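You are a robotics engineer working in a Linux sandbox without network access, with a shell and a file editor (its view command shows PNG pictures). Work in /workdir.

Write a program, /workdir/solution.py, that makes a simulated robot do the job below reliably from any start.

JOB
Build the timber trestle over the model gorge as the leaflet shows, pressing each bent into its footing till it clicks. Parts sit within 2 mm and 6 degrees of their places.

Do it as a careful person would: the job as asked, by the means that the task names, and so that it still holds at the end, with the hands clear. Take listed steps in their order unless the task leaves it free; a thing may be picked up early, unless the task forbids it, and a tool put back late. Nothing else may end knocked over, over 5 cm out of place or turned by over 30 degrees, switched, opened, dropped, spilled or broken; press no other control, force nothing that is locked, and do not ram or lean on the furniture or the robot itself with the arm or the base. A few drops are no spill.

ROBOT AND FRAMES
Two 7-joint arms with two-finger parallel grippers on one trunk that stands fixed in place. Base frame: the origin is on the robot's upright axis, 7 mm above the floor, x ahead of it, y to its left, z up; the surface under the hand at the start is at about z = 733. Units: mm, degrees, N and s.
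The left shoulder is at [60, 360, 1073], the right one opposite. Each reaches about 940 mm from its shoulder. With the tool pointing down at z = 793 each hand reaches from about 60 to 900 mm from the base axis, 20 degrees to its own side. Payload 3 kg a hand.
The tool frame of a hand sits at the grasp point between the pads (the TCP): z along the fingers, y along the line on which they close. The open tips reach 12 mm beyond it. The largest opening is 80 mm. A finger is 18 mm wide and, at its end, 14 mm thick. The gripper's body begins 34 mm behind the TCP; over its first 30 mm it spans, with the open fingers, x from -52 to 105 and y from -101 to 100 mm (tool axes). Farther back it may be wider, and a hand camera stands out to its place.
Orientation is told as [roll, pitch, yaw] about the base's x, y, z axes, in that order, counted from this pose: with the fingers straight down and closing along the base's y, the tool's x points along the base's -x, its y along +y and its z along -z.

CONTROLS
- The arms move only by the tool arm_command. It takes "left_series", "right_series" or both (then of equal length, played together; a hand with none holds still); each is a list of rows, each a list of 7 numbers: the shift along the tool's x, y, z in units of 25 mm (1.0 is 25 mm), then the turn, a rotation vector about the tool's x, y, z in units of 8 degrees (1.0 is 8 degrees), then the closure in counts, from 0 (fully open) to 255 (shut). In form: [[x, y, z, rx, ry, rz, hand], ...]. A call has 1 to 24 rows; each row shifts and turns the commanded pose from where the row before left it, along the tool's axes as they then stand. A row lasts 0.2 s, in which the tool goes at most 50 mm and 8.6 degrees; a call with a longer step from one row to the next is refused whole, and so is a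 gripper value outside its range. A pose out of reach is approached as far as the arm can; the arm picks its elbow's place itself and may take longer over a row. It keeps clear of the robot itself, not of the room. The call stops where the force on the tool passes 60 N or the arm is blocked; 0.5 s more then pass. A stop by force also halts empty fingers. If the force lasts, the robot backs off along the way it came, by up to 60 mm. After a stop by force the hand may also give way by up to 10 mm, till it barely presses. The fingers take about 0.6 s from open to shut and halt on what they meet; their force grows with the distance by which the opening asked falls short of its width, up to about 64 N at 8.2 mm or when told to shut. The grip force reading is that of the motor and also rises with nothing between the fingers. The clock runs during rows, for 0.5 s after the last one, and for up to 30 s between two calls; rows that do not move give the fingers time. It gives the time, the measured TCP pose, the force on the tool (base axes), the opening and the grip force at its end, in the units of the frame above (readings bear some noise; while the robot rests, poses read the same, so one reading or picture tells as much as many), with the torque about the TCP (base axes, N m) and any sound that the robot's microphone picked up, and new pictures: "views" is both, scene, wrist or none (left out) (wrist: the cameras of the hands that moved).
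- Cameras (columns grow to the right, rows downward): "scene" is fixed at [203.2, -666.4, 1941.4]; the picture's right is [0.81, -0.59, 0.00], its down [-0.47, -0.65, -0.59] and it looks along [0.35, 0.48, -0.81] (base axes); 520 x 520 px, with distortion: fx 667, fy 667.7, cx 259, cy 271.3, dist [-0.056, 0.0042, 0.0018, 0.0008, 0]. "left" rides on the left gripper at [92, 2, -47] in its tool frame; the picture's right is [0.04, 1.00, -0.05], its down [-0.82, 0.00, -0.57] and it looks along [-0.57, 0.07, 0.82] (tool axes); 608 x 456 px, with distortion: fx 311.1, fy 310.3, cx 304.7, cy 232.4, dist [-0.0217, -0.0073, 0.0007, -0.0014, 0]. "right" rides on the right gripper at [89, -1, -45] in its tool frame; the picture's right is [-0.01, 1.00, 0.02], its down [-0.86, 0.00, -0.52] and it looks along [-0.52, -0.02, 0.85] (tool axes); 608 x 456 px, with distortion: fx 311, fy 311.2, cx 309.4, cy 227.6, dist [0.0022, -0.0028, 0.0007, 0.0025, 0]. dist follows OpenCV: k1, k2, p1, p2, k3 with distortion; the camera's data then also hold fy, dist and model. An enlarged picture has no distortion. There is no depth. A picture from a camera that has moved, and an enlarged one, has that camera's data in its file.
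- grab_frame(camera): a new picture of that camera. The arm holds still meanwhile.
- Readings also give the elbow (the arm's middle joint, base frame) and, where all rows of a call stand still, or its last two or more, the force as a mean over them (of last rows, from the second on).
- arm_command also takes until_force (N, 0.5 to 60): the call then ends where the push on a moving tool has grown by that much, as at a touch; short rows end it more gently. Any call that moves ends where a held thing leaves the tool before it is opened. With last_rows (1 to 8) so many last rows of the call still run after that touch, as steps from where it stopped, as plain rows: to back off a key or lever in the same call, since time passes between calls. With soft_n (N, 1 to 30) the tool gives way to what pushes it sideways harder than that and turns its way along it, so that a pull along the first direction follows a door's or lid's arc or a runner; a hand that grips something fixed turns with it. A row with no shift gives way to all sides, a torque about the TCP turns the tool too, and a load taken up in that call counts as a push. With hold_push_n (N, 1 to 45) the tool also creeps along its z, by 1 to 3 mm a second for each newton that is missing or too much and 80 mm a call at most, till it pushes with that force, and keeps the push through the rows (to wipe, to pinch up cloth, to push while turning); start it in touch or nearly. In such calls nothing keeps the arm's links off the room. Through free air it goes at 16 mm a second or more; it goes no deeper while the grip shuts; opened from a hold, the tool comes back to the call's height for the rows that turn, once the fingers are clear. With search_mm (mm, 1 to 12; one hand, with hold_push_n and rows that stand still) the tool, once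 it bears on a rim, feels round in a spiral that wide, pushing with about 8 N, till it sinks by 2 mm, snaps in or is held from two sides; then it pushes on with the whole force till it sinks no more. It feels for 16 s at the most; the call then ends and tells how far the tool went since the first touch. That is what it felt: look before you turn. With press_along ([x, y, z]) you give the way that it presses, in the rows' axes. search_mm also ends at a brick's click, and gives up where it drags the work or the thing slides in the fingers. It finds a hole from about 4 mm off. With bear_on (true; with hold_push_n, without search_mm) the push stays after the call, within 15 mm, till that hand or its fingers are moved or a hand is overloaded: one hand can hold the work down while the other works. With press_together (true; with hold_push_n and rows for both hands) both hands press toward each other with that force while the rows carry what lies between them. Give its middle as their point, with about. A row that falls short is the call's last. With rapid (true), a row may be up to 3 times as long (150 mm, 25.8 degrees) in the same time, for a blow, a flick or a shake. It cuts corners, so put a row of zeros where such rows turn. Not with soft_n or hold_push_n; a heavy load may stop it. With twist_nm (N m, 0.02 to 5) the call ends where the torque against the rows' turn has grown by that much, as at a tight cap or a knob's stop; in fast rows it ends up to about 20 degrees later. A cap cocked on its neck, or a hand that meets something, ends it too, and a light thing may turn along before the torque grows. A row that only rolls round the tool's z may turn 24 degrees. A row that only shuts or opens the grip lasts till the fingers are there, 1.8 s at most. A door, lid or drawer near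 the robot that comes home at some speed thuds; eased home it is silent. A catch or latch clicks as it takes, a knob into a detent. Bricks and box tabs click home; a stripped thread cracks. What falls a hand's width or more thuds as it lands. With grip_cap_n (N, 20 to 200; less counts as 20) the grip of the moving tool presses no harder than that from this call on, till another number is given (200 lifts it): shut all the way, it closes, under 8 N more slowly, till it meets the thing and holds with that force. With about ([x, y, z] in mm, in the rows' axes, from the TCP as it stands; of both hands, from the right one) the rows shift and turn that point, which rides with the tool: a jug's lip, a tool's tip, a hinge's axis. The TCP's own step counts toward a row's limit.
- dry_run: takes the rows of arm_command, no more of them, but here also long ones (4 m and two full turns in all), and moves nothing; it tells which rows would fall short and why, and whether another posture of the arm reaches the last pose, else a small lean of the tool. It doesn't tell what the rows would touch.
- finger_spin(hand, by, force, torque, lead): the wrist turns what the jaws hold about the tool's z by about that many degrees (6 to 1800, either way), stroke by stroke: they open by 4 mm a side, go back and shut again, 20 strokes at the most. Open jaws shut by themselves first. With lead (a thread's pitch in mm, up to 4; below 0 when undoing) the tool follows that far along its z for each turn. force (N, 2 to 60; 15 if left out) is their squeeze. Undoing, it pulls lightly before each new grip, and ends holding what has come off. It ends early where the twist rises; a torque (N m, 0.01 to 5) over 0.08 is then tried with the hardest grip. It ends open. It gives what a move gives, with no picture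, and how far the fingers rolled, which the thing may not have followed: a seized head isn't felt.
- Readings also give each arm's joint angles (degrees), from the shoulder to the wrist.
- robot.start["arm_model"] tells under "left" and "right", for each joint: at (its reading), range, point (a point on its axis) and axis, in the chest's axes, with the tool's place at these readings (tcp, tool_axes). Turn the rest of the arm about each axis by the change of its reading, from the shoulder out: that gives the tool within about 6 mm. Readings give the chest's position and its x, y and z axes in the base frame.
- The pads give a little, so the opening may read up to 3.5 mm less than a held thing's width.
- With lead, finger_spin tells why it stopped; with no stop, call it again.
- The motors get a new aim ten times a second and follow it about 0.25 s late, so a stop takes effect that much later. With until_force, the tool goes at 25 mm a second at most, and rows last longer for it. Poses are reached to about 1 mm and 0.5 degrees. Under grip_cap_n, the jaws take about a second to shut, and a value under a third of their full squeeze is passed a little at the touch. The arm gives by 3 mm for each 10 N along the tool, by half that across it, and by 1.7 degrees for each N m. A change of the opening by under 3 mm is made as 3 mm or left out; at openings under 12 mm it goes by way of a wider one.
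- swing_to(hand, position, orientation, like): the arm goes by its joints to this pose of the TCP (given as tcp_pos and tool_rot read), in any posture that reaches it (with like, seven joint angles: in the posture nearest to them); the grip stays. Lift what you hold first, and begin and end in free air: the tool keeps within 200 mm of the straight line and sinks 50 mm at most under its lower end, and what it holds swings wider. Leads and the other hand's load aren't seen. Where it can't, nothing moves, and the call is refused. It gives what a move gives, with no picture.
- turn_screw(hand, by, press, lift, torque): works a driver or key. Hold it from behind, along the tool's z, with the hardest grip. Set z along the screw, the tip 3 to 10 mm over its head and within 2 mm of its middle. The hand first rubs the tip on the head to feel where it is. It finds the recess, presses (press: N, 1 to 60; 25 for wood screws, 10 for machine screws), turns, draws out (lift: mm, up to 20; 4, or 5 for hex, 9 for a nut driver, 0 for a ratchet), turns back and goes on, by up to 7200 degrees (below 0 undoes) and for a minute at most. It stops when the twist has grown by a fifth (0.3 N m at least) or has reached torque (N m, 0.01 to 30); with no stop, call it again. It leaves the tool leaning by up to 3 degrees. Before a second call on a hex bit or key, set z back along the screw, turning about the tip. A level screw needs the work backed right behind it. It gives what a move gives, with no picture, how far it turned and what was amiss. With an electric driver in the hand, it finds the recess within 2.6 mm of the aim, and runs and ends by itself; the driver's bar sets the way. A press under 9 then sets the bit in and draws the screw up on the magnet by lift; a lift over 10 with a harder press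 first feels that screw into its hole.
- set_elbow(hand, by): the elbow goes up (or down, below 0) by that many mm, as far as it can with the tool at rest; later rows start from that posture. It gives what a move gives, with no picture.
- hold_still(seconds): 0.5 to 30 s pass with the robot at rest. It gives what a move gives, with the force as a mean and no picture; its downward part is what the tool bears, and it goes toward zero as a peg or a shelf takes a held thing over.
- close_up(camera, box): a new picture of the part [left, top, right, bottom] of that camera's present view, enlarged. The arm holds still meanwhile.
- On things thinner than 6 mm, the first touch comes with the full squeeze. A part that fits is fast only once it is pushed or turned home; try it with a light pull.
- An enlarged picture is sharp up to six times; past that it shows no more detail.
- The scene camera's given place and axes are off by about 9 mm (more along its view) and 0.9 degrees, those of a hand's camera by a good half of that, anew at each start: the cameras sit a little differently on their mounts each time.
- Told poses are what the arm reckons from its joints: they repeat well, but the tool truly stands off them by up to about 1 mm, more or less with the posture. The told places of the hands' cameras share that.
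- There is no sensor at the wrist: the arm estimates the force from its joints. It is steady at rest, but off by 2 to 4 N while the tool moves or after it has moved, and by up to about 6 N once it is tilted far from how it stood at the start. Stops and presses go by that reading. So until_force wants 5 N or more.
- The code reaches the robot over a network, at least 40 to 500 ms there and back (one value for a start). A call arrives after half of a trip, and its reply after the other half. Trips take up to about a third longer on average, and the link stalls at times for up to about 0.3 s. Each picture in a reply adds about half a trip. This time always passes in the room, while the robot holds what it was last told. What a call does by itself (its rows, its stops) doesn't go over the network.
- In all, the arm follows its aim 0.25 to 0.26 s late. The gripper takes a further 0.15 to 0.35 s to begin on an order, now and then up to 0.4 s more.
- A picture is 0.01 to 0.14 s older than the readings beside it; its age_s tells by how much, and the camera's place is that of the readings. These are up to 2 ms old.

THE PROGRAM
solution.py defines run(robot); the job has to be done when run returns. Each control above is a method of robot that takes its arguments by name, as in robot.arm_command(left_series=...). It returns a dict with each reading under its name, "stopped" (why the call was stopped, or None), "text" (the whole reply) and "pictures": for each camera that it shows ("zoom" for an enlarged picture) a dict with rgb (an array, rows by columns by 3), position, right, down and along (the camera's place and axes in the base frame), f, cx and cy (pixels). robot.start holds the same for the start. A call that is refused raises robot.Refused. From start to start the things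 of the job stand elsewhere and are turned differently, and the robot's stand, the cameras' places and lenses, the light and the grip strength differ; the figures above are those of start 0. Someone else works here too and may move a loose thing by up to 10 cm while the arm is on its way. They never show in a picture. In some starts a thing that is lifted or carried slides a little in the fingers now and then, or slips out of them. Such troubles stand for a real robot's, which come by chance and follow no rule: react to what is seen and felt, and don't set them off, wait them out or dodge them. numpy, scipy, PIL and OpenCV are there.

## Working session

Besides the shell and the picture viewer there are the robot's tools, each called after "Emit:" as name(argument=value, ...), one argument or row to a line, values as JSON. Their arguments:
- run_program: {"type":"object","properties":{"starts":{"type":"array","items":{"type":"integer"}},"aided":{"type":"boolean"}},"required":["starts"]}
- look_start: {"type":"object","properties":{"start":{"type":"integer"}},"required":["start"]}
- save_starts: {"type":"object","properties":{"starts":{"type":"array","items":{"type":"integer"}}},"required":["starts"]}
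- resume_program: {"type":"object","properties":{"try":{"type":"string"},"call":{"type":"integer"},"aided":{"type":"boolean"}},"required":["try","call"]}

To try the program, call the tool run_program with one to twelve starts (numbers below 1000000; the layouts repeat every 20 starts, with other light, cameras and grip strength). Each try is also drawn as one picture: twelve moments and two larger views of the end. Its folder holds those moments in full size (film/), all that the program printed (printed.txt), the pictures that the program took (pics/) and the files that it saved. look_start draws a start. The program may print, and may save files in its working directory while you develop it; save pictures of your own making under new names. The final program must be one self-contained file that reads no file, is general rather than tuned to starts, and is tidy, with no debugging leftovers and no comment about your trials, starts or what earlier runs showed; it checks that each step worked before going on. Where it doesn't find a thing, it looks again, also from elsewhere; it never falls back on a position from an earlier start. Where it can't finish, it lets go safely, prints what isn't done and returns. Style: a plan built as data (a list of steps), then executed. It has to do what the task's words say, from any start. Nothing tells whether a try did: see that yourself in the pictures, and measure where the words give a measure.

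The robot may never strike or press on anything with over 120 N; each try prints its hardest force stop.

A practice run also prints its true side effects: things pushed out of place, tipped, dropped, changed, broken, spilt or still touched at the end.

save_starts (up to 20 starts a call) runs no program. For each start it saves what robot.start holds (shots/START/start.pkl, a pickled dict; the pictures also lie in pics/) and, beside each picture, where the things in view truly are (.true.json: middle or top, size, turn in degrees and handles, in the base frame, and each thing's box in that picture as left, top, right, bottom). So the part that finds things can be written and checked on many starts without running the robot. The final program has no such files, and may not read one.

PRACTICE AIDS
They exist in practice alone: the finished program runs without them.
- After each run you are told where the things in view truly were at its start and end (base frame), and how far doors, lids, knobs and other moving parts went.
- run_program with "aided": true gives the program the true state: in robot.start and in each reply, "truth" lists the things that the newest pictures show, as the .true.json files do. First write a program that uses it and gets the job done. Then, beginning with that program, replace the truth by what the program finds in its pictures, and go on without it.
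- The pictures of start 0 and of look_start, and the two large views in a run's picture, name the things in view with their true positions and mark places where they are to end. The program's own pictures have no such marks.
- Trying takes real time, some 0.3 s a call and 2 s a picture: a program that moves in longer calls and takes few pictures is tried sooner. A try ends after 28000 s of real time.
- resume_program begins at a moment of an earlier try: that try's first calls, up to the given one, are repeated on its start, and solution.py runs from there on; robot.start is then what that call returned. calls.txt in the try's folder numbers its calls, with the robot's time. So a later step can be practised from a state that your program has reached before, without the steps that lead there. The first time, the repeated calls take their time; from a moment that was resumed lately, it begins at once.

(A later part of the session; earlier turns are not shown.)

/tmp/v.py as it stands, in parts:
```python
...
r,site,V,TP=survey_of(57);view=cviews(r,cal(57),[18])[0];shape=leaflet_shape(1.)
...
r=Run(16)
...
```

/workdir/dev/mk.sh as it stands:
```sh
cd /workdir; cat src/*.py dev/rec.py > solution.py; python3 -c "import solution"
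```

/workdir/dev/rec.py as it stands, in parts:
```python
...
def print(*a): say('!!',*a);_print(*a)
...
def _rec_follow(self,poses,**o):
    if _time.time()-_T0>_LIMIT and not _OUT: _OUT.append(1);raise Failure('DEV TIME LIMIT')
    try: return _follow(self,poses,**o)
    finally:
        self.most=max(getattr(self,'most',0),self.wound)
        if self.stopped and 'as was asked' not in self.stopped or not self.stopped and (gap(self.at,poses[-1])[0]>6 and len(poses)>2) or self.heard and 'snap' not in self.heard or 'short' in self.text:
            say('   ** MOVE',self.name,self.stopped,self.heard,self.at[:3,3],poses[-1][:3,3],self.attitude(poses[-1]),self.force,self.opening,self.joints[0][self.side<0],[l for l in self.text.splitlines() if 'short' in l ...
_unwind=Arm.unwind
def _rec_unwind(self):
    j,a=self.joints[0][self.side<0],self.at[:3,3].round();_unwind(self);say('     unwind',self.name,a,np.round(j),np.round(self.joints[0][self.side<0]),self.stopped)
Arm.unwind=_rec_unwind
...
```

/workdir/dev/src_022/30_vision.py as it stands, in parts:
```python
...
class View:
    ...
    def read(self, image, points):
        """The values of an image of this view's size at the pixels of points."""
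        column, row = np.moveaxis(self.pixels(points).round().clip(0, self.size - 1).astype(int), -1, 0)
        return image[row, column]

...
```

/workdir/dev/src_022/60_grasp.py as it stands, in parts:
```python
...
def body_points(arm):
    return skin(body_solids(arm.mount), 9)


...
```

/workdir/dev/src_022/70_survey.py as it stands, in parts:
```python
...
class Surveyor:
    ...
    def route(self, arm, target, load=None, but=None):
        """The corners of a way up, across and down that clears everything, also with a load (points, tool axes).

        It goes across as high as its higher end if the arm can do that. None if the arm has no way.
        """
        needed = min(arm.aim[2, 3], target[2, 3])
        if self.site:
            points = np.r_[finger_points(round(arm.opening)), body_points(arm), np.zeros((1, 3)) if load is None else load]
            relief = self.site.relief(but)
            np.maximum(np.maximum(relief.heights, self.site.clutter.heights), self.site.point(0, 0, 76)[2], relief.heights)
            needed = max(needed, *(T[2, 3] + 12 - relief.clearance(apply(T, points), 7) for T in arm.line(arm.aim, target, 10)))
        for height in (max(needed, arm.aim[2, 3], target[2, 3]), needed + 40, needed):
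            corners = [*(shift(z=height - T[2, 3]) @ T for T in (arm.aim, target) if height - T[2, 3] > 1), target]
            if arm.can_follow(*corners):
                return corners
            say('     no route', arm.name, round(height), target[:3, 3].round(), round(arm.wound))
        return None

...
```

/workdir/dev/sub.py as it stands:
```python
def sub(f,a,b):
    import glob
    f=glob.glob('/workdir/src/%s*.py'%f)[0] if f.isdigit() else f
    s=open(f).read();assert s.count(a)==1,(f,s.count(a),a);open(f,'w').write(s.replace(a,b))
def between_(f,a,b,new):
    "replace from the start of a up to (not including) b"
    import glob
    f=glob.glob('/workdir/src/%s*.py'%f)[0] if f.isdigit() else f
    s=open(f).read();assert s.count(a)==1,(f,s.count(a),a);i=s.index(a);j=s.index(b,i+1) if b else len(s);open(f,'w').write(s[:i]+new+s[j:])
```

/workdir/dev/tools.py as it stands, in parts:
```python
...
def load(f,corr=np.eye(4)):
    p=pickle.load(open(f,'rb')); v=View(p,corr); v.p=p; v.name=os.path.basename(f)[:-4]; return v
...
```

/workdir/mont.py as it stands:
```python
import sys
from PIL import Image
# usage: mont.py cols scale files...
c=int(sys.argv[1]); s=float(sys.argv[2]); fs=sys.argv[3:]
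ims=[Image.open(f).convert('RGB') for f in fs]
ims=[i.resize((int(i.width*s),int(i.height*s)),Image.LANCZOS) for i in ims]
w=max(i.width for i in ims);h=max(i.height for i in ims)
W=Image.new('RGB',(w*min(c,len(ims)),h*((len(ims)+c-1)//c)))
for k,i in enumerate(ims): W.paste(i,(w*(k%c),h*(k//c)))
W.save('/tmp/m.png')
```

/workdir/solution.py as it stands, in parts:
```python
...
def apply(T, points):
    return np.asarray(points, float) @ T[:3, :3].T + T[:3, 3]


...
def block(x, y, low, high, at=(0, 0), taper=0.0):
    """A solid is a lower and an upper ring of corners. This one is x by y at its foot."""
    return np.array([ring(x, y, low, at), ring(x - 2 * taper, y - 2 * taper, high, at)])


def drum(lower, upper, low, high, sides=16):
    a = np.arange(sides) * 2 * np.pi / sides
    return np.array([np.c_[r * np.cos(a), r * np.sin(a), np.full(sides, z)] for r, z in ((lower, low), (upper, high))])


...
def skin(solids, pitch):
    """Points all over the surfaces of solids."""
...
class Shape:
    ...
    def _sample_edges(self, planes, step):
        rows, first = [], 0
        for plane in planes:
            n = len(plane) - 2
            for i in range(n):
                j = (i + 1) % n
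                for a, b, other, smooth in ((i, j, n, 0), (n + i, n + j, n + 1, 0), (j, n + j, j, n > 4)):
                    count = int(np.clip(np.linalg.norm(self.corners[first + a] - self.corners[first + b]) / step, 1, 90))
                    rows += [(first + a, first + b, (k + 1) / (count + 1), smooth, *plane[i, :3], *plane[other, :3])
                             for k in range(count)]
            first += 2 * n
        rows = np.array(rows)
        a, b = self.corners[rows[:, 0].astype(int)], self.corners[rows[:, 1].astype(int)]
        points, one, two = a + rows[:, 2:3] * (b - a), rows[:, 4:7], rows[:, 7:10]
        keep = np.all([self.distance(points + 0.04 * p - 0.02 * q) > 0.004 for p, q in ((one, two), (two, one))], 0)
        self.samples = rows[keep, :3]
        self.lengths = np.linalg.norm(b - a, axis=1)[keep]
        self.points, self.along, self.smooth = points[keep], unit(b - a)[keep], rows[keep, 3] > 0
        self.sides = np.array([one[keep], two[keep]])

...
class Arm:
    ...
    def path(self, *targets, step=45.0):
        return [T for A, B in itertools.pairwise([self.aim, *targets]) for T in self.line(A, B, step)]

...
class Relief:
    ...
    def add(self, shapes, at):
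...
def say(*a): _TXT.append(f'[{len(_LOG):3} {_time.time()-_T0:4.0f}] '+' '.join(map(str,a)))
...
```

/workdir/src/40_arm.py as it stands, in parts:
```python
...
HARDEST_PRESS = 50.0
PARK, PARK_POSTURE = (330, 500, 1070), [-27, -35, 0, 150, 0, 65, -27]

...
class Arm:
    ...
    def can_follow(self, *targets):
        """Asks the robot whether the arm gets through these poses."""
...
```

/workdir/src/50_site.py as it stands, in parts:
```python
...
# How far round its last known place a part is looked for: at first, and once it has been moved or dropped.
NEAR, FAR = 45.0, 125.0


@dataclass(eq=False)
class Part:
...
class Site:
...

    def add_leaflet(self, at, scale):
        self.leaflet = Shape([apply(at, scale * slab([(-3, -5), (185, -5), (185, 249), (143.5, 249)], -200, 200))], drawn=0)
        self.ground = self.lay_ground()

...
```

```bash
cd /workdir; python3 - <<'E'
import json
for i in range(40):
    t=json.load(open(f'shots/{i}/pics/000_scene.true.json'))
    t=t if isinstance(t,list) else t['things']
    g=[x for x in t if x['name']=='model gorge']
    j=json.load(open(f'shots/{i}/pics/000_scene.json'))
    print(i,{k:v for k,v in g[0].items() if k not in('name','box','size','handles') and 'size' not in k and 'box' not in k} if g else None,j['position'])
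E
head -5 runs/023_start85/calls.txt
```

```text
0 {'centre': [713.0, 13.0, 779.0], 'yaw': -84.0, 'tilt': 0, 'foot_top_z': [746.0, 812.0]} [203.2, -666.4, 1941.4]
1 {'centre': [711.0, -38.0, 784.0], 'yaw': -90.0, 'tilt': 0, 'foot_top_z': [749.0, 819.0]} [321.6, -85.1, 1710.0]
2 {'centre': [663.0, -10.0, 791.0], 'yaw': -92.0, 'tilt': 0, 'foot_top_z': [756.0, 826.0]} [240.9, -603.4, 1485.3]
3 {'centre': [667.0, -60.0, 787.0], 'yaw': -93.0, 'tilt': 0, 'foot_top_z': [753.0, 821.0]} [251.8, 558.8, 1426.4]
4 {'centre': [662.0, -75.0, 788.0], 'yaw': -94.0, 'tilt': 0, 'foot_top_z': [754.0, 821.0]} [87.1, 882.1, 1488.7]
5 {'centre': [722.0, 23.0, 782.0], 'yaw': -96.0, 'tilt': 0, 'foot_top_z': [748.0, 816.0]} [435.7, -91.9, 1739.9]
6 {'centre': [738.0, 15.0, 782.0], 'yaw': -86.0, 'tilt': 0, 'foot_top_z': [750.0, 815.0]} [307.4, 663.0, 1345.1]
7 {'centre': [736.0, 35.0, 788.0], 'yaw': -84.0, 'tilt': 0, 'foot_top_z': [755.0, 820.0]} [227.4, 975.3, 1625.5]
8 {'centre': [736.0, 31.0, 780.0], 'yaw': -89.0, 'tilt': 0, 'foot_top_z': [747.0, 812.0]} [304.2, -380.2, 2071.9]
9 {'centre': [690.0, -64.0, 784.0], 'yaw': -91.0, 'tilt': 0, 'foot_top_z': [751.0, 818.0]} [272.9, 672.4, 1355.0]
10 {'centre': [751.0, -106.0, 784.0], 'yaw': -92.0, 'tilt': 0, 'foot_top_z': [750.0, 819.0]} [307.0, -44.7, 1775.4]
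11 {'centre': [715.0, 16.0, 792.0], 'yaw': -84.0, 'tilt': 0, 'foot_top_z': [757.0, 826.0]} [156.3, -681.6, 1258.0]
12 None [399.8, 691.5, 1447.8]
13 {'centre': [712.0, -83.0, 789.0], 'yaw': -88.0, 'tilt': 0, 'foot_top_z': [756.0, 823.0]} [371.1, -8.6, 1771.4]
14 {'centre': [738.0, 7.0, 785.0], 'yaw': -89.0, 'tilt': 0, 'foot_top_z': [752.0, 818.0]} [479.2, 30.4, 1753.6]
15 {'centre': [711.0, -96.0, 785.0], 'yaw': -88.0, 'tilt': 0, 'foot_top_z': [752.0, 819.0]} [353.5, -152.4, 1785.6]
16 {'centre': [748.0, -129.0, 793.0], 'yaw': -95.0, 'tilt': 0, 'foot_top_z': [758.0, 828.0]} [450.2, -26.2, 1823.5]
17 {'centre': [682.0, -62.0, 793.0], 'yaw': -92.0, 'tilt': 0, 'foot_top_z': [759.0, 827.0]} [-22.9, -636.1, 1415.5]
18 {'centre': [738.0, -77.0, 780.0], 'yaw': -88.0, 'tilt': 0, 'foot_top_z': [748.0, 813.0]} [350.5, 81.2, 1825.4]
19 {'centre': [686.0, -20.0, 784.0], 'yaw': -92.0, 'tilt': 0, 'foot_top_z': [752.0, 817.0]} [94.3, -615.3, 1407.8]
20 {'centre': [713.0, 13.0, 779.0], 'yaw': -84.0, 'tilt': 0, 'foot_top_z': [746.0, 812.0]} [253.5, 687.3, 1406.5]
21 {'centre': [711.0, -38.0, 784.0], 'yaw': -90.0, 'tilt': 0, 'foot_top_z': [749.0, 819.0]} [403.4, -38.4, 1748.5]
22 {'centre': [663.0, -10.0, 791.0], 'yaw': -93.0, 'tilt': 0, 'foot_top_z': [756.0, 826.0]} [31.1, -542.0, 1381.5]
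23 {'centre': [667.0, -60.0, 787.0], 'yaw': -93.0, 'tilt': 0, 'foot_top_z': [753.0, 821.0]} [-31.5, 788.0, 1555.7]
24 {'centre': [662.0, -75.0, 788.0], 'yaw': -94.0, 'tilt': 0, 'foot_top_z': [754.0, 821.0]} [83.2, -663.0, 1174.6]
25 {'centre': [722.0, 23.0, 782.0], 'yaw': -96.0, 'tilt': 0, 'foot_top_z': [748.0, 816.0]} [-141.4, 709.9, 2122.6]
26 {'centre': [738.0, 15.0, 782.0], 'yaw': -86.0, 'tilt': 0, 'foot_top_z': [750.0, 815.0]} [258.6, 791.1, 1752.7]
27 {'centre': [736.0, 35.0, 788.0], 'yaw': -84.0, 'tilt': 0, 'foot_top_z': [755.0, 820.0]} [91.9, 603.5, 1355.6]
28 {'centre': [736.0, 31.0, 780.0], 'yaw': -89.0, 'tilt': 0, 'foot_top_z': [747.0, 812.0]} [104.5, 585.5, 1409.9]
29 {'centre': [690.0, -64.0, 784.0], 'yaw': -91.0, 'tilt': 0, 'foot_top_z': [751.0, 818.0]} [397.3, -42.5, 1812.5]
30 {'centre': [751.0, -106.0, 784.0], 'yaw': -92.0, 'tilt': 0, 'foot_top_z': [750.0, 819.0]} [415.5, 393.0, 1641.6]
31 {'centre': [715.0, 16.0, 792.0], 'yaw': -84.0, 'tilt': 0, 'foot_top_z': [757.0, 826.0]} [445.3, -495.0, 1629.2]
32 {'centre': [727.0, 108.0, 780.0], 'yaw': -87.0, 'tilt': 0, 'foot_top_z': [747.0, 813.0]} [337.6, 107.2, 1700.5]
33 {'centre': [712.0, -83.0, 789.0], 'yaw': -88.0, 'tilt': 0, 'foot_top_z': [756.0, 823.0]} [379.8, -35.1, 1793.7]
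34 {'centre': [738.0, 7.0, 785.0], 'yaw': -89.0, 'tilt': 0, 'foot_top_z': [752.0, 818.0]} [184.0, 617.6, 1239.3]
35 {'centre': [711.0, -96.0, 785.0], 'yaw': -88.0, 'tilt': 0, 'foot_top_z': [752.0, 819.0]} [234.9, -47.0, 1746.5]
36 {'centre': [748.0, -129.0, 793.0], 'yaw': -95.0, 'tilt': 0, 'foot_top_z': [758.0, 828.0]} [342.4, -693.0, 1595.8]
37 {'centre': [682.0, -62.0, 793.0], 'yaw': -92.0, 'tilt': 0, 'foot_top_z': [759.0, 827.0]} [174.5, 27.0, 1793.9]
38 {'centre': [738.0, -77.0, 780.0], 'yaw': -88.0, 'tilt': 0, 'foot_top_z': [748.0, 813.0]} [-6.7, 1306.9, 1752.5]
39 {'centre': [686.0, -20.0, 784.0], 'yaw': -92.0, 'tilt': 0, 'foot_top_z': [752.0, 817.0]} [211.0, 9.5, 1728.3]
1 0.2 s dry_run
2 3.6 s arm_command
3 5.8 s swing_to
4 6.2 s dry_run
5 9.2 s arm_command
```

```bash
cd /workdir && python3 mont.py 3 0.8 shots/{12,32,30,36,25,38}/pics/000_scene.png
```

```text
(no output)
```

View /tmp/m.png

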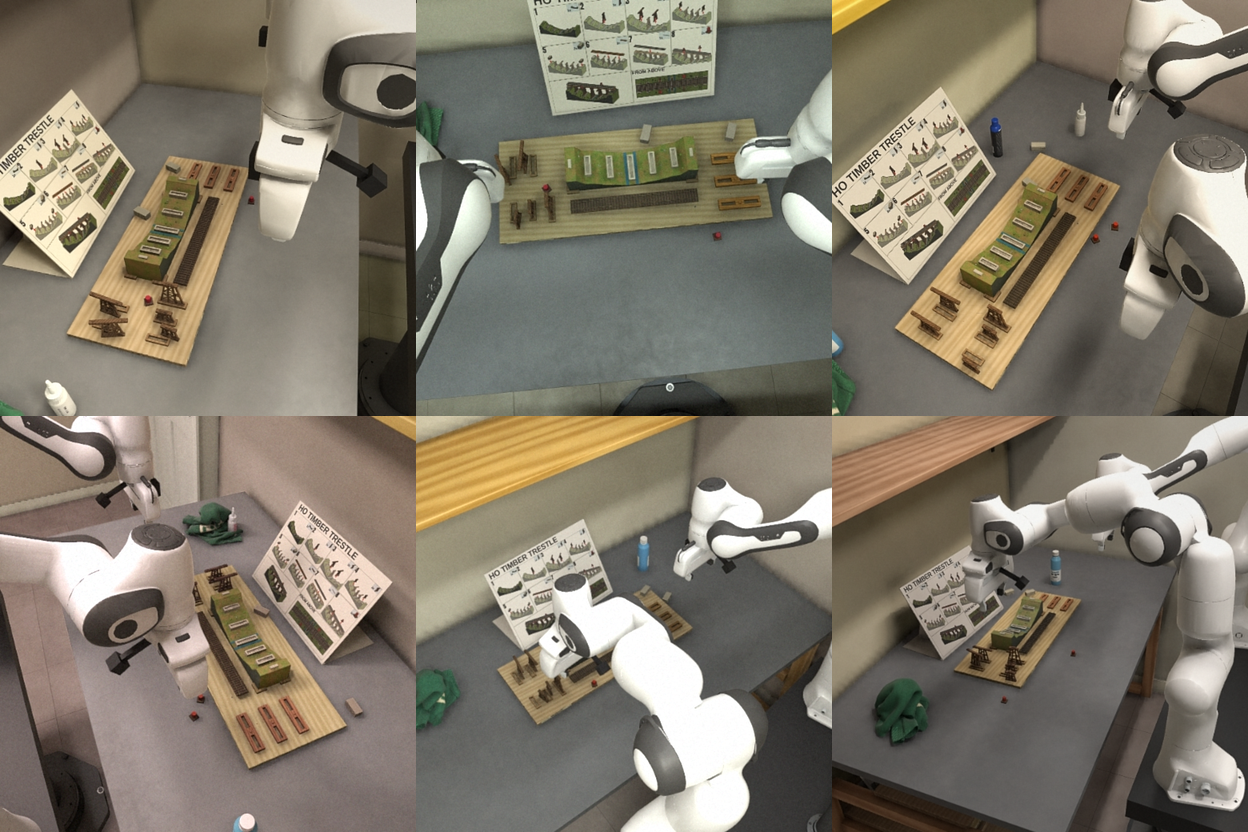

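```bash
cd /workdir && cat > /tmp/a.py <<'E'
import json,numpy as np,cv2
def hit(i,uv,z):
    j=json.load(open(f'shots/{i}/pics/000_scene.json'))
    K=np.array([[j['f'],0,j['cx']],[0,j['fy'],j['cy']],[0,0,1]])
    p=cv2.undistortPoints(np.array([[uv]],float)/0.8,K,np.array(j['dist']))[0,0]
    d=p[0]*np.array(j['right'])+p[1]*np.array(j['down'])+np.array(j['along']);o=np.array(j['position'])
    return (o+d*(z-o[2])/d[2]).round()
print(12,hit(12,(140,82),734),hit(12,(262,90),734),'gorge 727,108')
print(30,hit(30,(1036-832,62),737),hit(30,(1230-832,122),737),'gorge 751,-106')
print(25,hit(25,(683-416,513-416),735),hit(25,(830-416,585-416),735),'gorge 722,23')
print(38,hit(38,(1015-832,530-416),735),hit(38,(1175-832,568-416),735),'gorge 738,-77')
print(36,hit(36,(243,492-416),745),hit(36,(414,672-416),745),'gorge 748,-129')
E
python3 /tmp/a.py
cat > dev/t37.py <<'E'
import sys,glob,pickle;sys.path.insert(0,'/workdir')
from solution import *
import builtins;print=builtins.print
pts=skin([block(42, 204, -125, -34),drum(60, 60, -290, -160, 8)],9)
for d in sorted(glob.glob('runs/02[0-3]_start*')):
    try: L=pickle.load(open(d+'/log.pkl','rb'))['views']
    except Exception: continue
    G,s=L[-1]['site'][:2];table=G[2,3]-14*s
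    rows=[]
    for n,v in enumerate(L,1):
        p=apply(v['at'],pts)-(G[0,3],G[1,3],table)
        far=p[p[:,0]>-20]
        rows.append((n,far[:,2].max() if len(far) else 0,p[:,1].min(),p[:,2].max()))
    rows=np.array(rows).round().astype(int)
    print(d[5:],'top',[tuple(r[:2].tolist()) for r in rows[np.argsort(-rows[:,1])[:4]]],(rows[:,1]>625).sum(),'right',rows[rows[:,2].argmin(),[0,2]],'any',rows[:,3].max())
E
python3 dev/t37.py
```

```text
12 [1125. -567.  734.] [ 670. -651.  734.] gorge 727,108
30 [1115. -832.  737.] [ 402. -847.  737.] gorge 751,-106
25 [1014. -772.  735.] [ 329. -848.  735.] gorge 722,23
38 [ 1206. -1043.   735.] [ 313. -918.  735.] gorge 738,-77
36 [1179.  586.  745.] [1106. -414.  745.] gorge 748,-129
020_start1 top [(19, 621), (13, 618), (12, 618), (18, 616)] 0 right [  29 -507] any 664
020_start10 top [(60, 645), (56, 645), (58, 645), (13, 627)] 5 right [  28 -552] any 733
020_start12 top [(13, 607), (12, 607), (16, 604), (15, 604)] 0 right [  68 -512] any 634
020_start14 top [(111, 636), (109, 636), (115, 636), (113, 636)] 4 right [  71 -487] any 723
020_start16 top [(13, 630), (12, 630), (16, 624), (18, 613)] 2 right [  28 -497] any 662
020_start18 top [(13, 600), (12, 600), (19, 596), (15, 596)] 0 right [  41 -479] any 729
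020_start3 top [(19, 608), (18, 608), (13, 606), (12, 606)] 0 right [  47 -407] any 716
020_start7 top [(13, 601), (12, 601), (15, 599), (16, 596)] 0 right [  62 -516] any 647
022_start12 top [(13, 606), (12, 606), (16, 603), (15, 603)] 0 right [  68 -510] any 719
022_start64 top [(127, 618), (135, 618), (131, 618), (137, 618)] 0 right [  53 -415] any 737
022_start66 top [(297, 610), (12, 607), (303, 607), (13, 607)] 0 right [  86 -498] any 737
022_start69 top [(19, 605), (166, 603), (172, 603), (168, 603)] 0 right [  47 -445] any 711
022_start71 top [(193, 650), (191, 650), (13, 616), (12, 616)] 2 right [  58 -442] any 710
022_start73 top [(19, 605), (18, 602), (13, 601), (12, 601)] 0 right [  79 -449] any 734
022_start75 top [(74, 664), (76, 664), (70, 664), (72, 664)] 4 right [  44 -467] any 737
022_start77 top [(19, 609), (18, 608), (13, 597), (12, 597)] 0 right [  89 -457] any 696
022_start78 top [(13, 593), (12, 593), (14, 589), (19, 589)] 0 right [ 155 -505] any 644
022_start79 top [(13, 593), (12, 593), (18, 591), (19, 588)] 0 right [  60 -513] any 719
023_start80 top [(13, 597), (12, 597), (16, 595), (15, 594)] 0 right [  58 -455] any 632
023_start81 top [(19, 628), (13, 625), (12, 625), (16, 621)] 1 right [  53 -469] any 684
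023_start82 top [(19, 618), (18, 618), (13, 611), (12, 611)] 0 right [  61 -457] any 706
023_start83 top [(16, 615), (12, 614), (13, 614), (18, 607)] 0 right [  47 -425] any 732
023_start85 top [(13, 622), (12, 622), (16, 615), (18, 601)] 0 right [  64 -519] any 632
023_start86 top [(104, 628), (102, 628), (108, 628), (106, 628)] 4 right [  53 -480] any 642
023_start87 top [(19, 603), (13, 588), (12, 588), (16, 586)] 0 right [  68 -493] any 636
023_start88 top [(13, 603), (12, 603), (15, 599), (16, 594)] 0 right [  71 -528] any 649
023_start90 top [(19, 627), (18, 627), (13, 625), (12, 625)] 2 right [  47 -532] any 739
023_start94 top [(122, 629), (120, 629), (118, 629), (116, 629)] 4 right [  76 -492] any 668
```

```bash
cd /workdir && python3 - <<'E'
exec(open('/workdir/dev/sub.py').read())
sub('40','(330, 500, 1070)','(330, 470, 1070)')
sub('50','''NEAR, FAR = 45.0, 125.0
''','''NEAR, FAR = 45.0, 125.0
# A shelf hangs over the back of the table. From a little before the gorge on, the hands stay under this height.
HEADROOM = 635.0
''')
sub('50','''    def add_leaflet(self''','''    def clear_of_shelf(self, points):
        return not np.any((points[:, 0] > self.at[0, 3] - 40) & (points[:, 2] > self.table + HEADROOM))

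    def add_leaflet(self''')
sub('70','''            if arm.can_follow(*corners):
                return corners
''','''            hands = (apply(T, body_points(arm)) for T in arm.path(*corners))
            if (not self.site or all(map(self.site.clear_of_shelf, hands))) and arm.can_follow(*corners):
                return corners
''')
s=open('dev/rec.py').read()
s=s.replace("or 'short' in self.text:","or 'short' in self.text or 'leant' in self.text or 'something' in self.text:").replace("if 'short' in l])","if 'short' in l or 'leant' in l or 'something' in l])")
s=s.replace("np.round(self.joints[0][self.side<0]),self.stopped)","np.round(self.joints[0][self.side<0]),self.stopped,[l for l in self.text.splitlines() if 'leant' in l or 'something' in l])")
open('dev/rec.py','w').write(s)
E
sh dev/mk.sh; cat src/30_vision.py
```

```text
# ---------------------------------------------------------------- pictures

# Middle and half width of each colour's tones, counted from the grey of the footings.
COLOURS = {
    "grass": ((-0.5, -0.04, 0.35), (0.62, 0.11, 0.2)),
    "stone": ((0.0, -0.005, 0.0), (0.65, 0.04, 0.08)),
    "dark timber": ((-1.0, 0.21, 0.24), (0.8, 0.11, 0.22)),
    "light timber": ((-0.25, 0.29, 0.44), (0.5, 0.16, 0.3)),
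    "sleepers": ((-0.8, 0.07, 0.03), (0.45, 0.07, 0.13)),
    "red": ((-0.4, 0.85, 0.4), (0.9, 0.45, 0.55)),
}


def camera_pose(picture):
    axes = np.array([picture["right"], picture["down"], picture["along"]], float).T
    return pose(picture["position"], Rotation.from_matrix(axes).as_matrix())


class View:
    """An undistorted picture. `told` is the camera's pose as reported, `at` the corrected one (to `wobble` mm)."""

    def __init__(self, picture, correction=np.eye(4), grey=None):
        self.rgb = np.ascontiguousarray(picture["rgb"], np.uint8)
        self.f = float(picture["f"])
        self.centre = np.array([picture["cx"], picture["cy"]], float) - 0.5
        if picture.get("dist") is not None:
            lens = np.array([[self.f, 0, self.centre[0]], [0, picture.get("fy", self.f), self.centre[1]], [0, 0, 1]])
            ideal = lens.copy()
            ideal[1, 1] = self.f
            self.rgb = cv2.undistort(self.rgb, lens, np.array(picture["dist"], float), None, ideal)
        self.size = np.array(self.rgb.shape[1::-1])
        self.told = camera_pose(picture)
        self.at = self.told @ correction
        self.covers, self.wobble = [], 0.6
        self._tones, self._edges = {}, {}
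        self.grey = np.median(self.tones(1.2), (0, 1)) if grey is None else grey

    def tones(self, blur):
        """Logarithmic brightness and two colour differences: steps in them do not depend on the light."""
        if blur not in self._tones:
            r, g, b = cv2.split(np.log(cv2.GaussianBlur(self.rgb.astype(np.float32), (0, 0), 0.6) + 14))
            self._tones[blur] = cv2.GaussianBlur(cv2.merge([(r + g + b) / 3, r - g, (r + g) / 2 - b]), (0, 0), blur)
        return self._tones[blur]

    def likeness(self, middle, width):
        """How well each pixel matches a colour, from 0 to 1."""
        off = (self.tones(0.7) - np.float32(self.grey + middle)) / np.float32(width)
        return 1 / (1 + (np.square(off * off) @ np.ones(3, np.float32)) ** 2)

    def edge_maps(self, slack):
        """For eight directions: how clearly, in percent, an edge with that normal passes within `slack` pixels."""
        slack = max(1, round(slack))
        if slack not in self._edges:
            blur = 0.7 if slack < 4 else 1.2 if slack < 8 else 2.0
            dx, dy = (cv2.Sobel(self.tones(blur), -1, *d, scale=0.3 * np.hypot(blur, 0.9)) for d in ((1, 0), (0, 1)))
            xx, yy, xy = (cv2.GaussianBlur(p.sum(2), (0, 0), blur) for p in (dx * dx, dy * dy, dx * dy))
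            maps = []
            for angle in np.arange(8) * np.pi / 4:
                share = np.maximum((xx - yy) * np.float32(np.cos(angle)) + 2 * xy * np.float32(np.sin(angle)), 0)
                found = cv2.dilate((share / (xx + yy + 0.05 ** 2)) ** 2, disc(slack))
                maps.append(cv2.GaussianBlur(found, (0, 0), 0.6 * slack))
            self._edges[slack] = np.int8(np.rint(100 * np.array(maps) - 50 * np.mean(maps, 0)))
        return self._edges[slack]

    def flat(self, points):
        """Pixels of points given in the camera's axes."""
        return points[..., :2] / np.maximum(points[..., 2:], 1.0) * self.f + self.centre

    def pixels(self, points):
        return self.flat(apply(inverse(self.at), points))

    def shows(self, pixels, border=2):
        return np.all((pixels >= border) & (pixels <= self.size - 1 - border), -1)

    def sees(self, points, covers=(), border=4):
        """Which of the points are in the picture and behind none of the covers (shape, pose, margin)."""
        local = apply(inverse(self.at), points)
        seen = self.shows(self.flat(local), border) & (local[:, 2] > 20)
        for shape, at, grow in [*covers, *self.covers]:
            if seen.any():
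                seen[seen] = ~shape.hides(apply(inverse(at), self.at[:3, 3]), apply(inverse(at), points[seen]), grow)
        return seen

    def depths(self, covers):
        """How far each pixel sees before it comes near one of the covers. Those at the border see nothing."""
        coarse = self.size // 2
        pixels = (np.mgrid[:coarse[0], :coarse[1]].T.reshape(-1, 2) + 0.5) * self.size / coarse - 0.5
        eye, ends = self.at[:3, 3], self.at[:3, 3] + 2000 * self.rays(pixels)
        shares = np.min([shape.meets(apply(inverse(at), eye), apply(inverse(at), ends), grow)
                         for shape, at, grow in [*covers, *self.covers]], 0)
        depths = cv2.erode(np.float32(2000 * shares).reshape(coarse[::-1]), disc(1))
        return np.pad(cv2.resize(depths, tuple(self.size - 2), interpolation=cv2.INTER_NEAREST), 1)

    def read(self, image, points):
        """The values of an image of this view's size at the pixels of points."""
        column, row = np.moveaxis(self.pixels(points).round().clip(0, self.size - 1).astype(int), -1, 0)
        return image[row, column]

    def tone(self, points):
        """The usual tone of those of the points that are in the picture."""
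        shown = self.shows(self.pixels(points))
        return np.median(self.read(self.tones(0.7), points[shown | ~shown.any()]), 0)

    def rays(self, pixels):
        slopes = (np.asarray(pixels, float) - self.centre) / self.f
        return np.concatenate([slopes, np.ones_like(slopes[..., :1])], -1) @ self.at[:3, :3].T

    def on_level(self, pixels, z):
        rays = self.rays(pixels)
        return self.at[:3, 3] + rays * (z - self.at[2, 3]) / np.minimum(rays[..., 2:], -1e-3)


def disc(radius):
    return cv2.getStructuringElement(cv2.MORPH_ELLIPSE, (2 * radius + 1, 2 * radius + 1))


def sample(image, pixels):
    grid = np.ascontiguousarray(pixels, np.float32).reshape(pixels.shape[0], -1, 2)
    found = cv2.remap(image, grid, None, cv2.INTER_LINEAR, borderMode=cv2.BORDER_REPLICATE)
    return found.reshape(pixels.shape[:-1] + image.shape[2:])


# ---------------------------------------------------------------- fitting shapes to edges

def visible_edges(view, shape, seen_as, covers, among=slice(None)):
    """Indices, pixels and picture normals of the edge points of a shape whose pose in the camera is seen_as."""
    index = shape.edges_seen(np.linalg.inv(seen_as)[:3, 3], among)
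    points = apply(seen_as, shape.points[index])
    keep = view.sees(apply(view.at, points), covers)
    index, points = index[keep], points[keep]
    pixels = view.flat(points)
    along = view.flat(points + shape.along[index] @ seen_as[:3, :3].T) - pixels
    keep = np.linalg.norm(along, axis=1) * points[:, 2] / view.f > 0.3
    return index[keep], pixels[keep], unit(along[keep, ::-1] * (1, -1))


def edge_offsets(view, pixels, normals, reach):
    """Offsets along the normals of the three best steps in tone within reach, and their strengths."""
    blur = 0.7 if reach < 7 else 1.2 if reach < 16 else 2.0
    pitch = 0.7 * blur
    steps = np.arange(-int(reach / pitch) - 2, int(reach / pitch) + 3) * pitch
    line = pixels[:, None] + steps[:, None] * normals[:, None]
    side = (normals[:, ::-1] * (1, -1))[:, None] * 1.5 * blur
    tones = [sample(view.tones(blur), line + k * side) for k in (-2, -1, 0, 1, 2)]
    mean = sum(tones) / 5
    across = np.linalg.norm(mean[:, 2:] - mean[:, :-2], axis=2) / (2 * pitch) * np.hypot(blur, 0.9) * 2.5
    skew = np.linalg.norm(tones[3] - tones[1], axis=2)[:, 2:-2] / (3 * blur) * np.hypot(blur, 0.9) * 2.5
    before, here, after = across[:, :-2], across[:, 1:-1], across[:, 2:]
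    strength = np.where((here > before) & (here >= after) & (skew < 0.5 * here + 0.02), here, 0)
    offset = steps[2:-2] + pitch * np.clip(0.5 * (before - after) / np.minimum(before - 2 * here + after, -1e-9), -1, 1)
    best = np.argsort(-strength, 1)[:, :3]
    return np.take_along_axis(offset, best, 1), np.take_along_axis(strength, best, 1)


def lone_edges(pixels, normals, apart=3.0):
    """False for edge points that have a parallel edge so close by that the two blur into one."""
    delta = pixels[None] - pixels[:, None]
    across = np.abs((delta * normals[:, None]).sum(2))
    near = (delta ** 2).sum(2) < 64
    return ~(near & (across > 0.6) & (across < apart) & (np.abs(normals @ normals.T) > 0.95)).any(1)


def on_outline(view, shape, seen_as, pixels, normals):
    """Which edge points have the shape on one side only."""
    back = np.linalg.inv(view.at @ seen_as)
    one, two = (shape.hides(apply(back, view.at[:3, 3]), apply(back, view.at[:3, 3] + 2000 * view.rays(pixels + k * normals)))
                for k in (-2, 2))
    return one ^ two


@dataclass
class Fit:
    values: np.ndarray
    scores: list
    counts: list

    @property
    def score(self):
        """Share of the expected edge points at which the pictures show an edge."""
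        return float(np.dot(self.scores, self.counts) / max(sum(self.counts), 25))

    @property
    def evidence(self):
        """Of two fits to the same pictures, the one that explains more edges has more of this."""
        return (self.score - 0.3) * sum(self.counts)


def fit_edges(sights, poses_of, leeway, reaches, values, most=350):
    """Find the values for which the shapes' edges lie on the pictures' edges.

    sights: (view, shape, covers); poses_of(values): the shape's pose in the camera for each sight;
    leeway: how far each value may plausibly be from zero; reaches: search widths in mm, round by round;
    values: where to start.
    """
    leeway = np.asarray(leeway, float)
    for reach in reaches:
        found, counts = [], []
        for (view, shape, covers), seen_as in zip(sights, poses_of(values)):
            index, pixels, normals = visible_edges(view, shape, seen_as, covers)
            counts.append(len(index))
            keep = np.arange(len(index))[::len(index) // most + 1]
            per_mm = view.f / max(apply(seen_as, shape.points[index].mean(0) if len(index) else shape.middle)[2], 20)
            width = max(reach * per_mm, 2.0)
            if width < 7:
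                keep = keep[lone_edges(pixels[keep], normals[keep])]
            index, pixels, normals = index[keep], pixels[keep], normals[keep]
            offset, strength = edge_offsets(view, pixels, normals, width) if len(index) else np.zeros((2, 0, 3))
            trust = strength ** 2 / (strength ** 2 + 0.07 ** 2) * np.sqrt(strength / (strength[:, :1] + 1e-9))
            if reach > 1.2 and (outer := on_outline(view, shape, seen_as, pixels, normals)).sum() > 0.1 * len(index):
                trust[~outer] *= 0.15
            found.append((view, shape.points[index], normals, (pixels * normals).sum(1)[:, None] + offset, trust,
                          np.full(len(index), width), np.full(len(index), max(0.8, 0.16 * per_mm))))
        goal, trust, width, close = (np.concatenate([f[k] for f in found]) for k in (3, 4, 5, 6))

        def lines(trial):
            return np.concatenate([(f[0].flat(apply(T, f[1])) * f[2]).sum(1) for f, T in zip(found, poses_of(trial))])

        here = lines(values)
        slopes = np.array([(lines(values + 1e-3 * row) - here) * 1e3 for row in np.diag(leeway)]).T
        change, rows = np.zeros(len(leeway)), np.arange(len(here))
        for share in (0.7, 0.5, 0.35, 0.25, 0.2, 0.2):
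            errors = goal - (here + slopes @ change)[:, None]
            weights = trust / (1 + (errors / (share * width[:, None] + 0.2)) ** 2) ** 2
            pick = weights.argmax(1)
            weight = weights[rows, pick] / (0.25 * width + 0.8) ** 2
            normal = slopes.T @ (slopes * weight[:, None]) + np.eye(len(leeway))
            change = np.linalg.solve(normal, slopes.T @ (weight * (goal[rows, pick] - here)) - values / leeway)
        values = values + change * leeway
    hits = (np.minimum(trust * 2.5, 1) * (np.abs(goal - lines(values)[:, None]) < close[:, None])).max(1)
    scores = [h.mean() if len(h) else 0.0 for h in np.split(hits, np.cumsum([len(f[1]) for f in found])[:-1])]
    return Fit(values, scores, counts)


def fit_pose(shape, views, guess, leeway, reaches, covers=(), tries=1, pivot=None):
    """The pose near the guess that fits the pictures.

    leeway: three shifts and three turns in the pivot's frame, which is the shape's middle unless given.
    Further tries start from ever farther round the guess.
    Each of several cameras may stand a little beside its reckoned place.
    """
    pivot = pose(apply(guess, shape.middle)) if pivot is None else pivot
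    back = inverse(pivot) @ guess
    leeway = np.maximum([*leeway, *np.repeat([view.wobble * (len(views) > 1) for view in views], 2)], 1e-3)

    def placed(values):
        return pivot @ nudged(np.eye(4), values) @ back

    def poses_of(values):
        return [shift(*aside) @ inverse(view.at) @ placed(values) for view, aside in zip(views, values[6:].reshape(-1, 2))]

    def fit_from(start):
        return fit_edges([(view, shape, covers) for view in views], poses_of, leeway, reaches, np.pad(start, (0, 2 * len(views))))

    best = fit_from(np.zeros(6))
    for k, start in enumerate(np.random.default_rng(0).normal(size=(tries - 1, 6))):
        if best.score < 0.8 - 0.01 * k and (fit := fit_from((0.8 + 0.1 * k) * start * leeway[:6])).score > best.score + 0.02:
            best = fit
    return placed(best.values), best


def ends_offset(kind, views, at, covers, reach):
    """How far the track lies along itself from a pose, by where its picture stops repeating from tie to tie."""
    half, top, step = kind.shape.high[1], kind.sketch.high[2], kind.pitch / 12
    count = int(reach / step)
    offsets = step * np.arange(-count, count + 1)
    support = -np.abs(offsets) / 100
    for view, side in itertools.product(views, (-1, 1)):
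        _, y, z = apply(inverse(at), view.at[:3, 3])
        end = half + np.clip(2.2 * (side * y - half) / max(z, 1), -1.4, 1.4)
        points = apply(at, [(x, side * (end + step * k), top) for k in range(-count - 36, count + 12) for x in range(-11, 12, 2)])
        tones = np.where(view.sees(points, covers)[:, None], sample(view.tones(0.7), view.pixels(points)[None])[0], np.nan)
        tones = tones.reshape(-1, 12, 3)
        change = np.square(tones[12:] - tones[:-12]).sum(2)
        breaks = np.nan_to_num((change / (change + 0.2 ** 2)).mean(1) - 0.3)
        support += np.correlate(breaks, np.repeat([-1, -1, 1], 12) / 12)[::side]
    return offsets[support.argmax()]


def socket_is_opposite(kind, views, at, covers):
    """Whether a block's socket is in the face that should be its top, judged by the better seen of the two faces."""
    looks = [(0, False)]
    for view, (z, side) in itertools.product(views, ((0, -1), (kind.shape.high[2], 1))):
        points = apply(at, grid((0, 0, z), (15, 2, 0), 0.5))
        if view.sees(points, covers).all():
            light = view.read(view.tones(0.7), points)[:, 0].reshape(9, -1).mean(0)
            hollow = np.abs(light[3:] - light[:-3]).max() > 0.09
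            looks.append((side * unit(view.at[:3, 3] - points[0]) @ at[:3, 2], hollow == (side > 0)))
    return max(looks)[1]


def fit_part(kind, views, guess, leeway, reaches, covers, tries=1, pivot=None, lengthwise=20):
    at, fit = fit_pose(kind.shape, views, guess, leeway, reaches, covers, tries, pivot)
    if kind.pitch:
        at = at @ shift(y=ends_offset(kind, views, at, covers, lengthwise))
        at, fit = fit_pose(kind.shape, views, at, leeway, reaches[1:], covers, pivot=pivot)
    return at, fit


# ---------------------------------------------------------------- searching for shapes

def grid(middle, half, pitch):
    axes = [m + pitch * np.arange(-int(h / pitch), int(h / pitch) + 1) for m, h in zip(middle, half)]
    return np.stack(np.meshgrid(*axes), -1).reshape(-1, len(axes))


class Search:
    """Looks for a shape by rating many poses at once. masks: for each view, where the shape's core points may show."""

    def __init__(self, shape, core, views, masks, covers=()):
        self.shape, self.core, self.views = shape, core, views
        self.masks = [cv2.dilate(mask, disc(1)) for mask in masks]
        self.depths = [view.depths(covers) for view in views]
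        shares = np.cumsum(shape.lengths ** -0.5)
        self.some = np.searchsorted(shares, np.linspace(0, shares[-1], 130))

    def promising(self, points):
        """Which of the points lie near the masks in most of the pictures that have them in sight."""
        seen, matched = np.zeros((2, len(points)))
        for k, (view, mask) in enumerate(zip(self.views, self.masks)):
            *_, (index,), (shows,) = self.project(k, np.eye(4)[None], points)
            seen += shows
            matched += shows & (cv2.dilate(cv2.blur(mask, (5, 5)), disc(round(view.f / 80))).take(index) > 0.6)
        return matched > np.maximum(0.7 * seen, min(1, len(self.views) - 1))

    def project(self, k, poses, points):
        """Camera matrices of the poses and, for each, the points' columns, rows, flat indices and whether they show."""
        view = self.views[k]
        lens = np.array([[view.f, 0, view.centre[0]], [0, view.f, view.centre[1]], [0, 0, 1]])
        matrices = np.moveaxis(lens @ inverse(view.at)[:3] @ poses, 1, 0).astype(np.float32, order="C")
        x, y, z = matrices @ np.c_[points, np.ones(len(points))].T.astype(np.float32)
        width, height = view.size.tolist()
        column, row = (np.clip(p / z.clip(1) + 0.5, 0, n - 1) for p, n in ((x, width), (y, height)))
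        index = row.astype(np.int32) * width + column.astype(np.int32)
        return matrices, column, row, index, z.clip(1) < self.depths[k].take(index)

    def tint(self, k, poses):
        *_, index, seen = self.project(k, poses, self.core)
        return self.masks[k].take(index), seen

    def outline(self, k, poses, slack):
        view, shape, some = self.views[k], self.shape, self.some
        matrices, column, row, index, seen = self.project(k, poses, shape.points[some])
        dx, dy, dz = matrices[..., :3] @ shape.along[some].T.astype(np.float32)
        layer = (np.arctan2(column * dz - dx, dy - row * dz) * (8 / np.pi) + 8.5).astype(np.int32) & 7
        eyes = np.einsum("nji,nj->ni", poses[:, :3, :3], view.at[:3, 3] - poses[:, :3, 3])
        one, two = (eyes @ side.T > (side * shape.points[some]).sum(1) for side in shape.sides[:, some])
        edges = view.edge_maps(slack * view.f / np.median(matrices[2, :, 3]).clip(50))
        return edges.take(index + layer * edges[0].size), seen & ((one ^ two) | (one & ~shape.smooth[some]))

    def pooled(self, measure, poses, *more):
        """The mean of a measure over all points that show; less where few do."""
        total, shown = np.zeros((2, len(poses)))
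        for k, view in enumerate(self.views):
            inside = np.flatnonzero(view.shows(view.pixels(poses[:, :3] @ np.r_[self.shape.middle, 1])))
            for some in np.array_split(inside, len(inside) // 2000 + 1) if len(inside) else ():
                values, seen = measure(k, poses[some], *more)
                total[some] += (values * seen).mean(1)
                shown[some] += seen.mean(1)
        return total / (shown + 0.2)

    def rate(self, poses, slack=None):
        tint = self.pooled(self.tint, poses)
        return 0.8 * tint + self.pooled(self.outline, poses, slack) / 100 if slack else tint

    def distinct(self, poses, scores, apart, count):
        """Indices of the best poses that differ from all better ones."""
        corners = poses[:, :3] @ np.r_[np.c_[self.shape.low, self.shape.high, self.shape.corners[1]], [[1, 1, 1]]]
        left, best = np.argsort(-scores), []
        while len(left) and len(best) < count:
            best.append(left[0])
            left = left[np.abs(corners[left] - corners[left[0]]).max((1, 2)) > apart]
        return best

    def find(self, turns, places, slack, leeway, count=3):
        """The likeliest poses, best first. They start as shift(place) @ turn and may stray by about the leeway."""
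        shifts = np.zeros((len(places), 4, 4))
        shifts[:, :3, 3] = places
        tints = np.array([self.rate(shifts + turn) for turn in turns])
        order = np.argsort(-tints, axis=None)[:min((tints > 0.4).sum(), 60000)]
        if not len(order):
            return []
        turn, place = np.divmod(order, len(places))
        poses = np.array(turns)[turn] + shifts[place]
        poses = poses[self.distinct(poses, self.rate(poses, slack), 2 * slack, 8 * count)]
        random, brood = np.random.default_rng(0), 50
        for share in (1, 0.8, 0.6, 0.45, 0.3):
            steps = random.normal(size=(len(poses) * brood, 6)) * leeway * share
            steps[::brood] = 0
            trials = np.repeat(poses @ pose(self.shape.middle), brood, 0)
            trials[:, :3, 3] += steps[:, :3]
            trials[:, :3, :3] = Rotation.from_rotvec(steps[:, 3:], degrees=True).as_matrix() @ trials[:, :3, :3]
            trials = trials @ pose(-self.shape.middle)
            scores = self.rate(trials, slack * (1 if share > 0.7 else 0.45))
            pick = scores.reshape(-1, brood).argmax(1) + brood * np.arange(len(poses))
            poses, scores = trials[pick], scores[pick]
        return list(poses[self.distinct(poses, scores, 1.5 * slack, count)])
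```

```bash
cd /workdir && python3 - <<'E'
exec(open('/workdir/dev/sub.py').read())
sub('10','''        self.samples = rows[keep, :3]
''','')
sub('30','''
    def on_level(self, pixels, z):
        rays = self.rays(pixels)
        return self.at[:3, 3] + rays * (z - self.at[2, 3]) / np.minimum(rays[..., 2:], -1e-3)
''','')
E
cat > dev/final.sh <<'E'
cd /workdir; cat src/*.py | grep -v '^ *say(' | python3 -c "import sys;print(sys.stdin.read().rstrip())" > solution.py; python3 -c "import solution"
python3 - <<'P'
import ast,collections,builtins
src=open('/workdir/solution.py').read();t=ast.parse(src)
loads=collections.Counter();defs=set()
for n in ast.walk(t):
    if isinstance(n,ast.Name): (loads.update([n.id]) if isinstance(n.ctx,ast.Load) else defs.add(n.id))
    elif isinstance(n,ast.Attribute): (loads.update([n.attr]) if isinstance(n.ctx,ast.Load) else defs.add(n.attr))
    elif isinstance(n,(ast.FunctionDef,ast.ClassDef)): defs.add(n.name)
    elif isinstance(n,ast.arg): defs.add(n.arg)
    elif isinstance(n,ast.alias): defs.add(n.asname or n.name)
    elif isinstance(n,ast.ExceptHandler) and n.name: defs.add(n.name)
print('unused',sorted(d for d in defs if not loads[d]))
print('undefined',sorted({n.id for n in ast.walk(t) if isinstance(n,ast.Name)}-defs-set(dir(builtins))))
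print('lines',src.count('\n'),'long',[i+1 for i,l in enumerate(src.splitlines()) if len(l)>132])
P
E
sh dev/final.sh; sh dev/mk.sh; cp -r src dev/src_029
```

```text
unused ['_', '__str__', 'run']
undefined []
lines 2088 long [1148, 1522, 1733, 1744]
```

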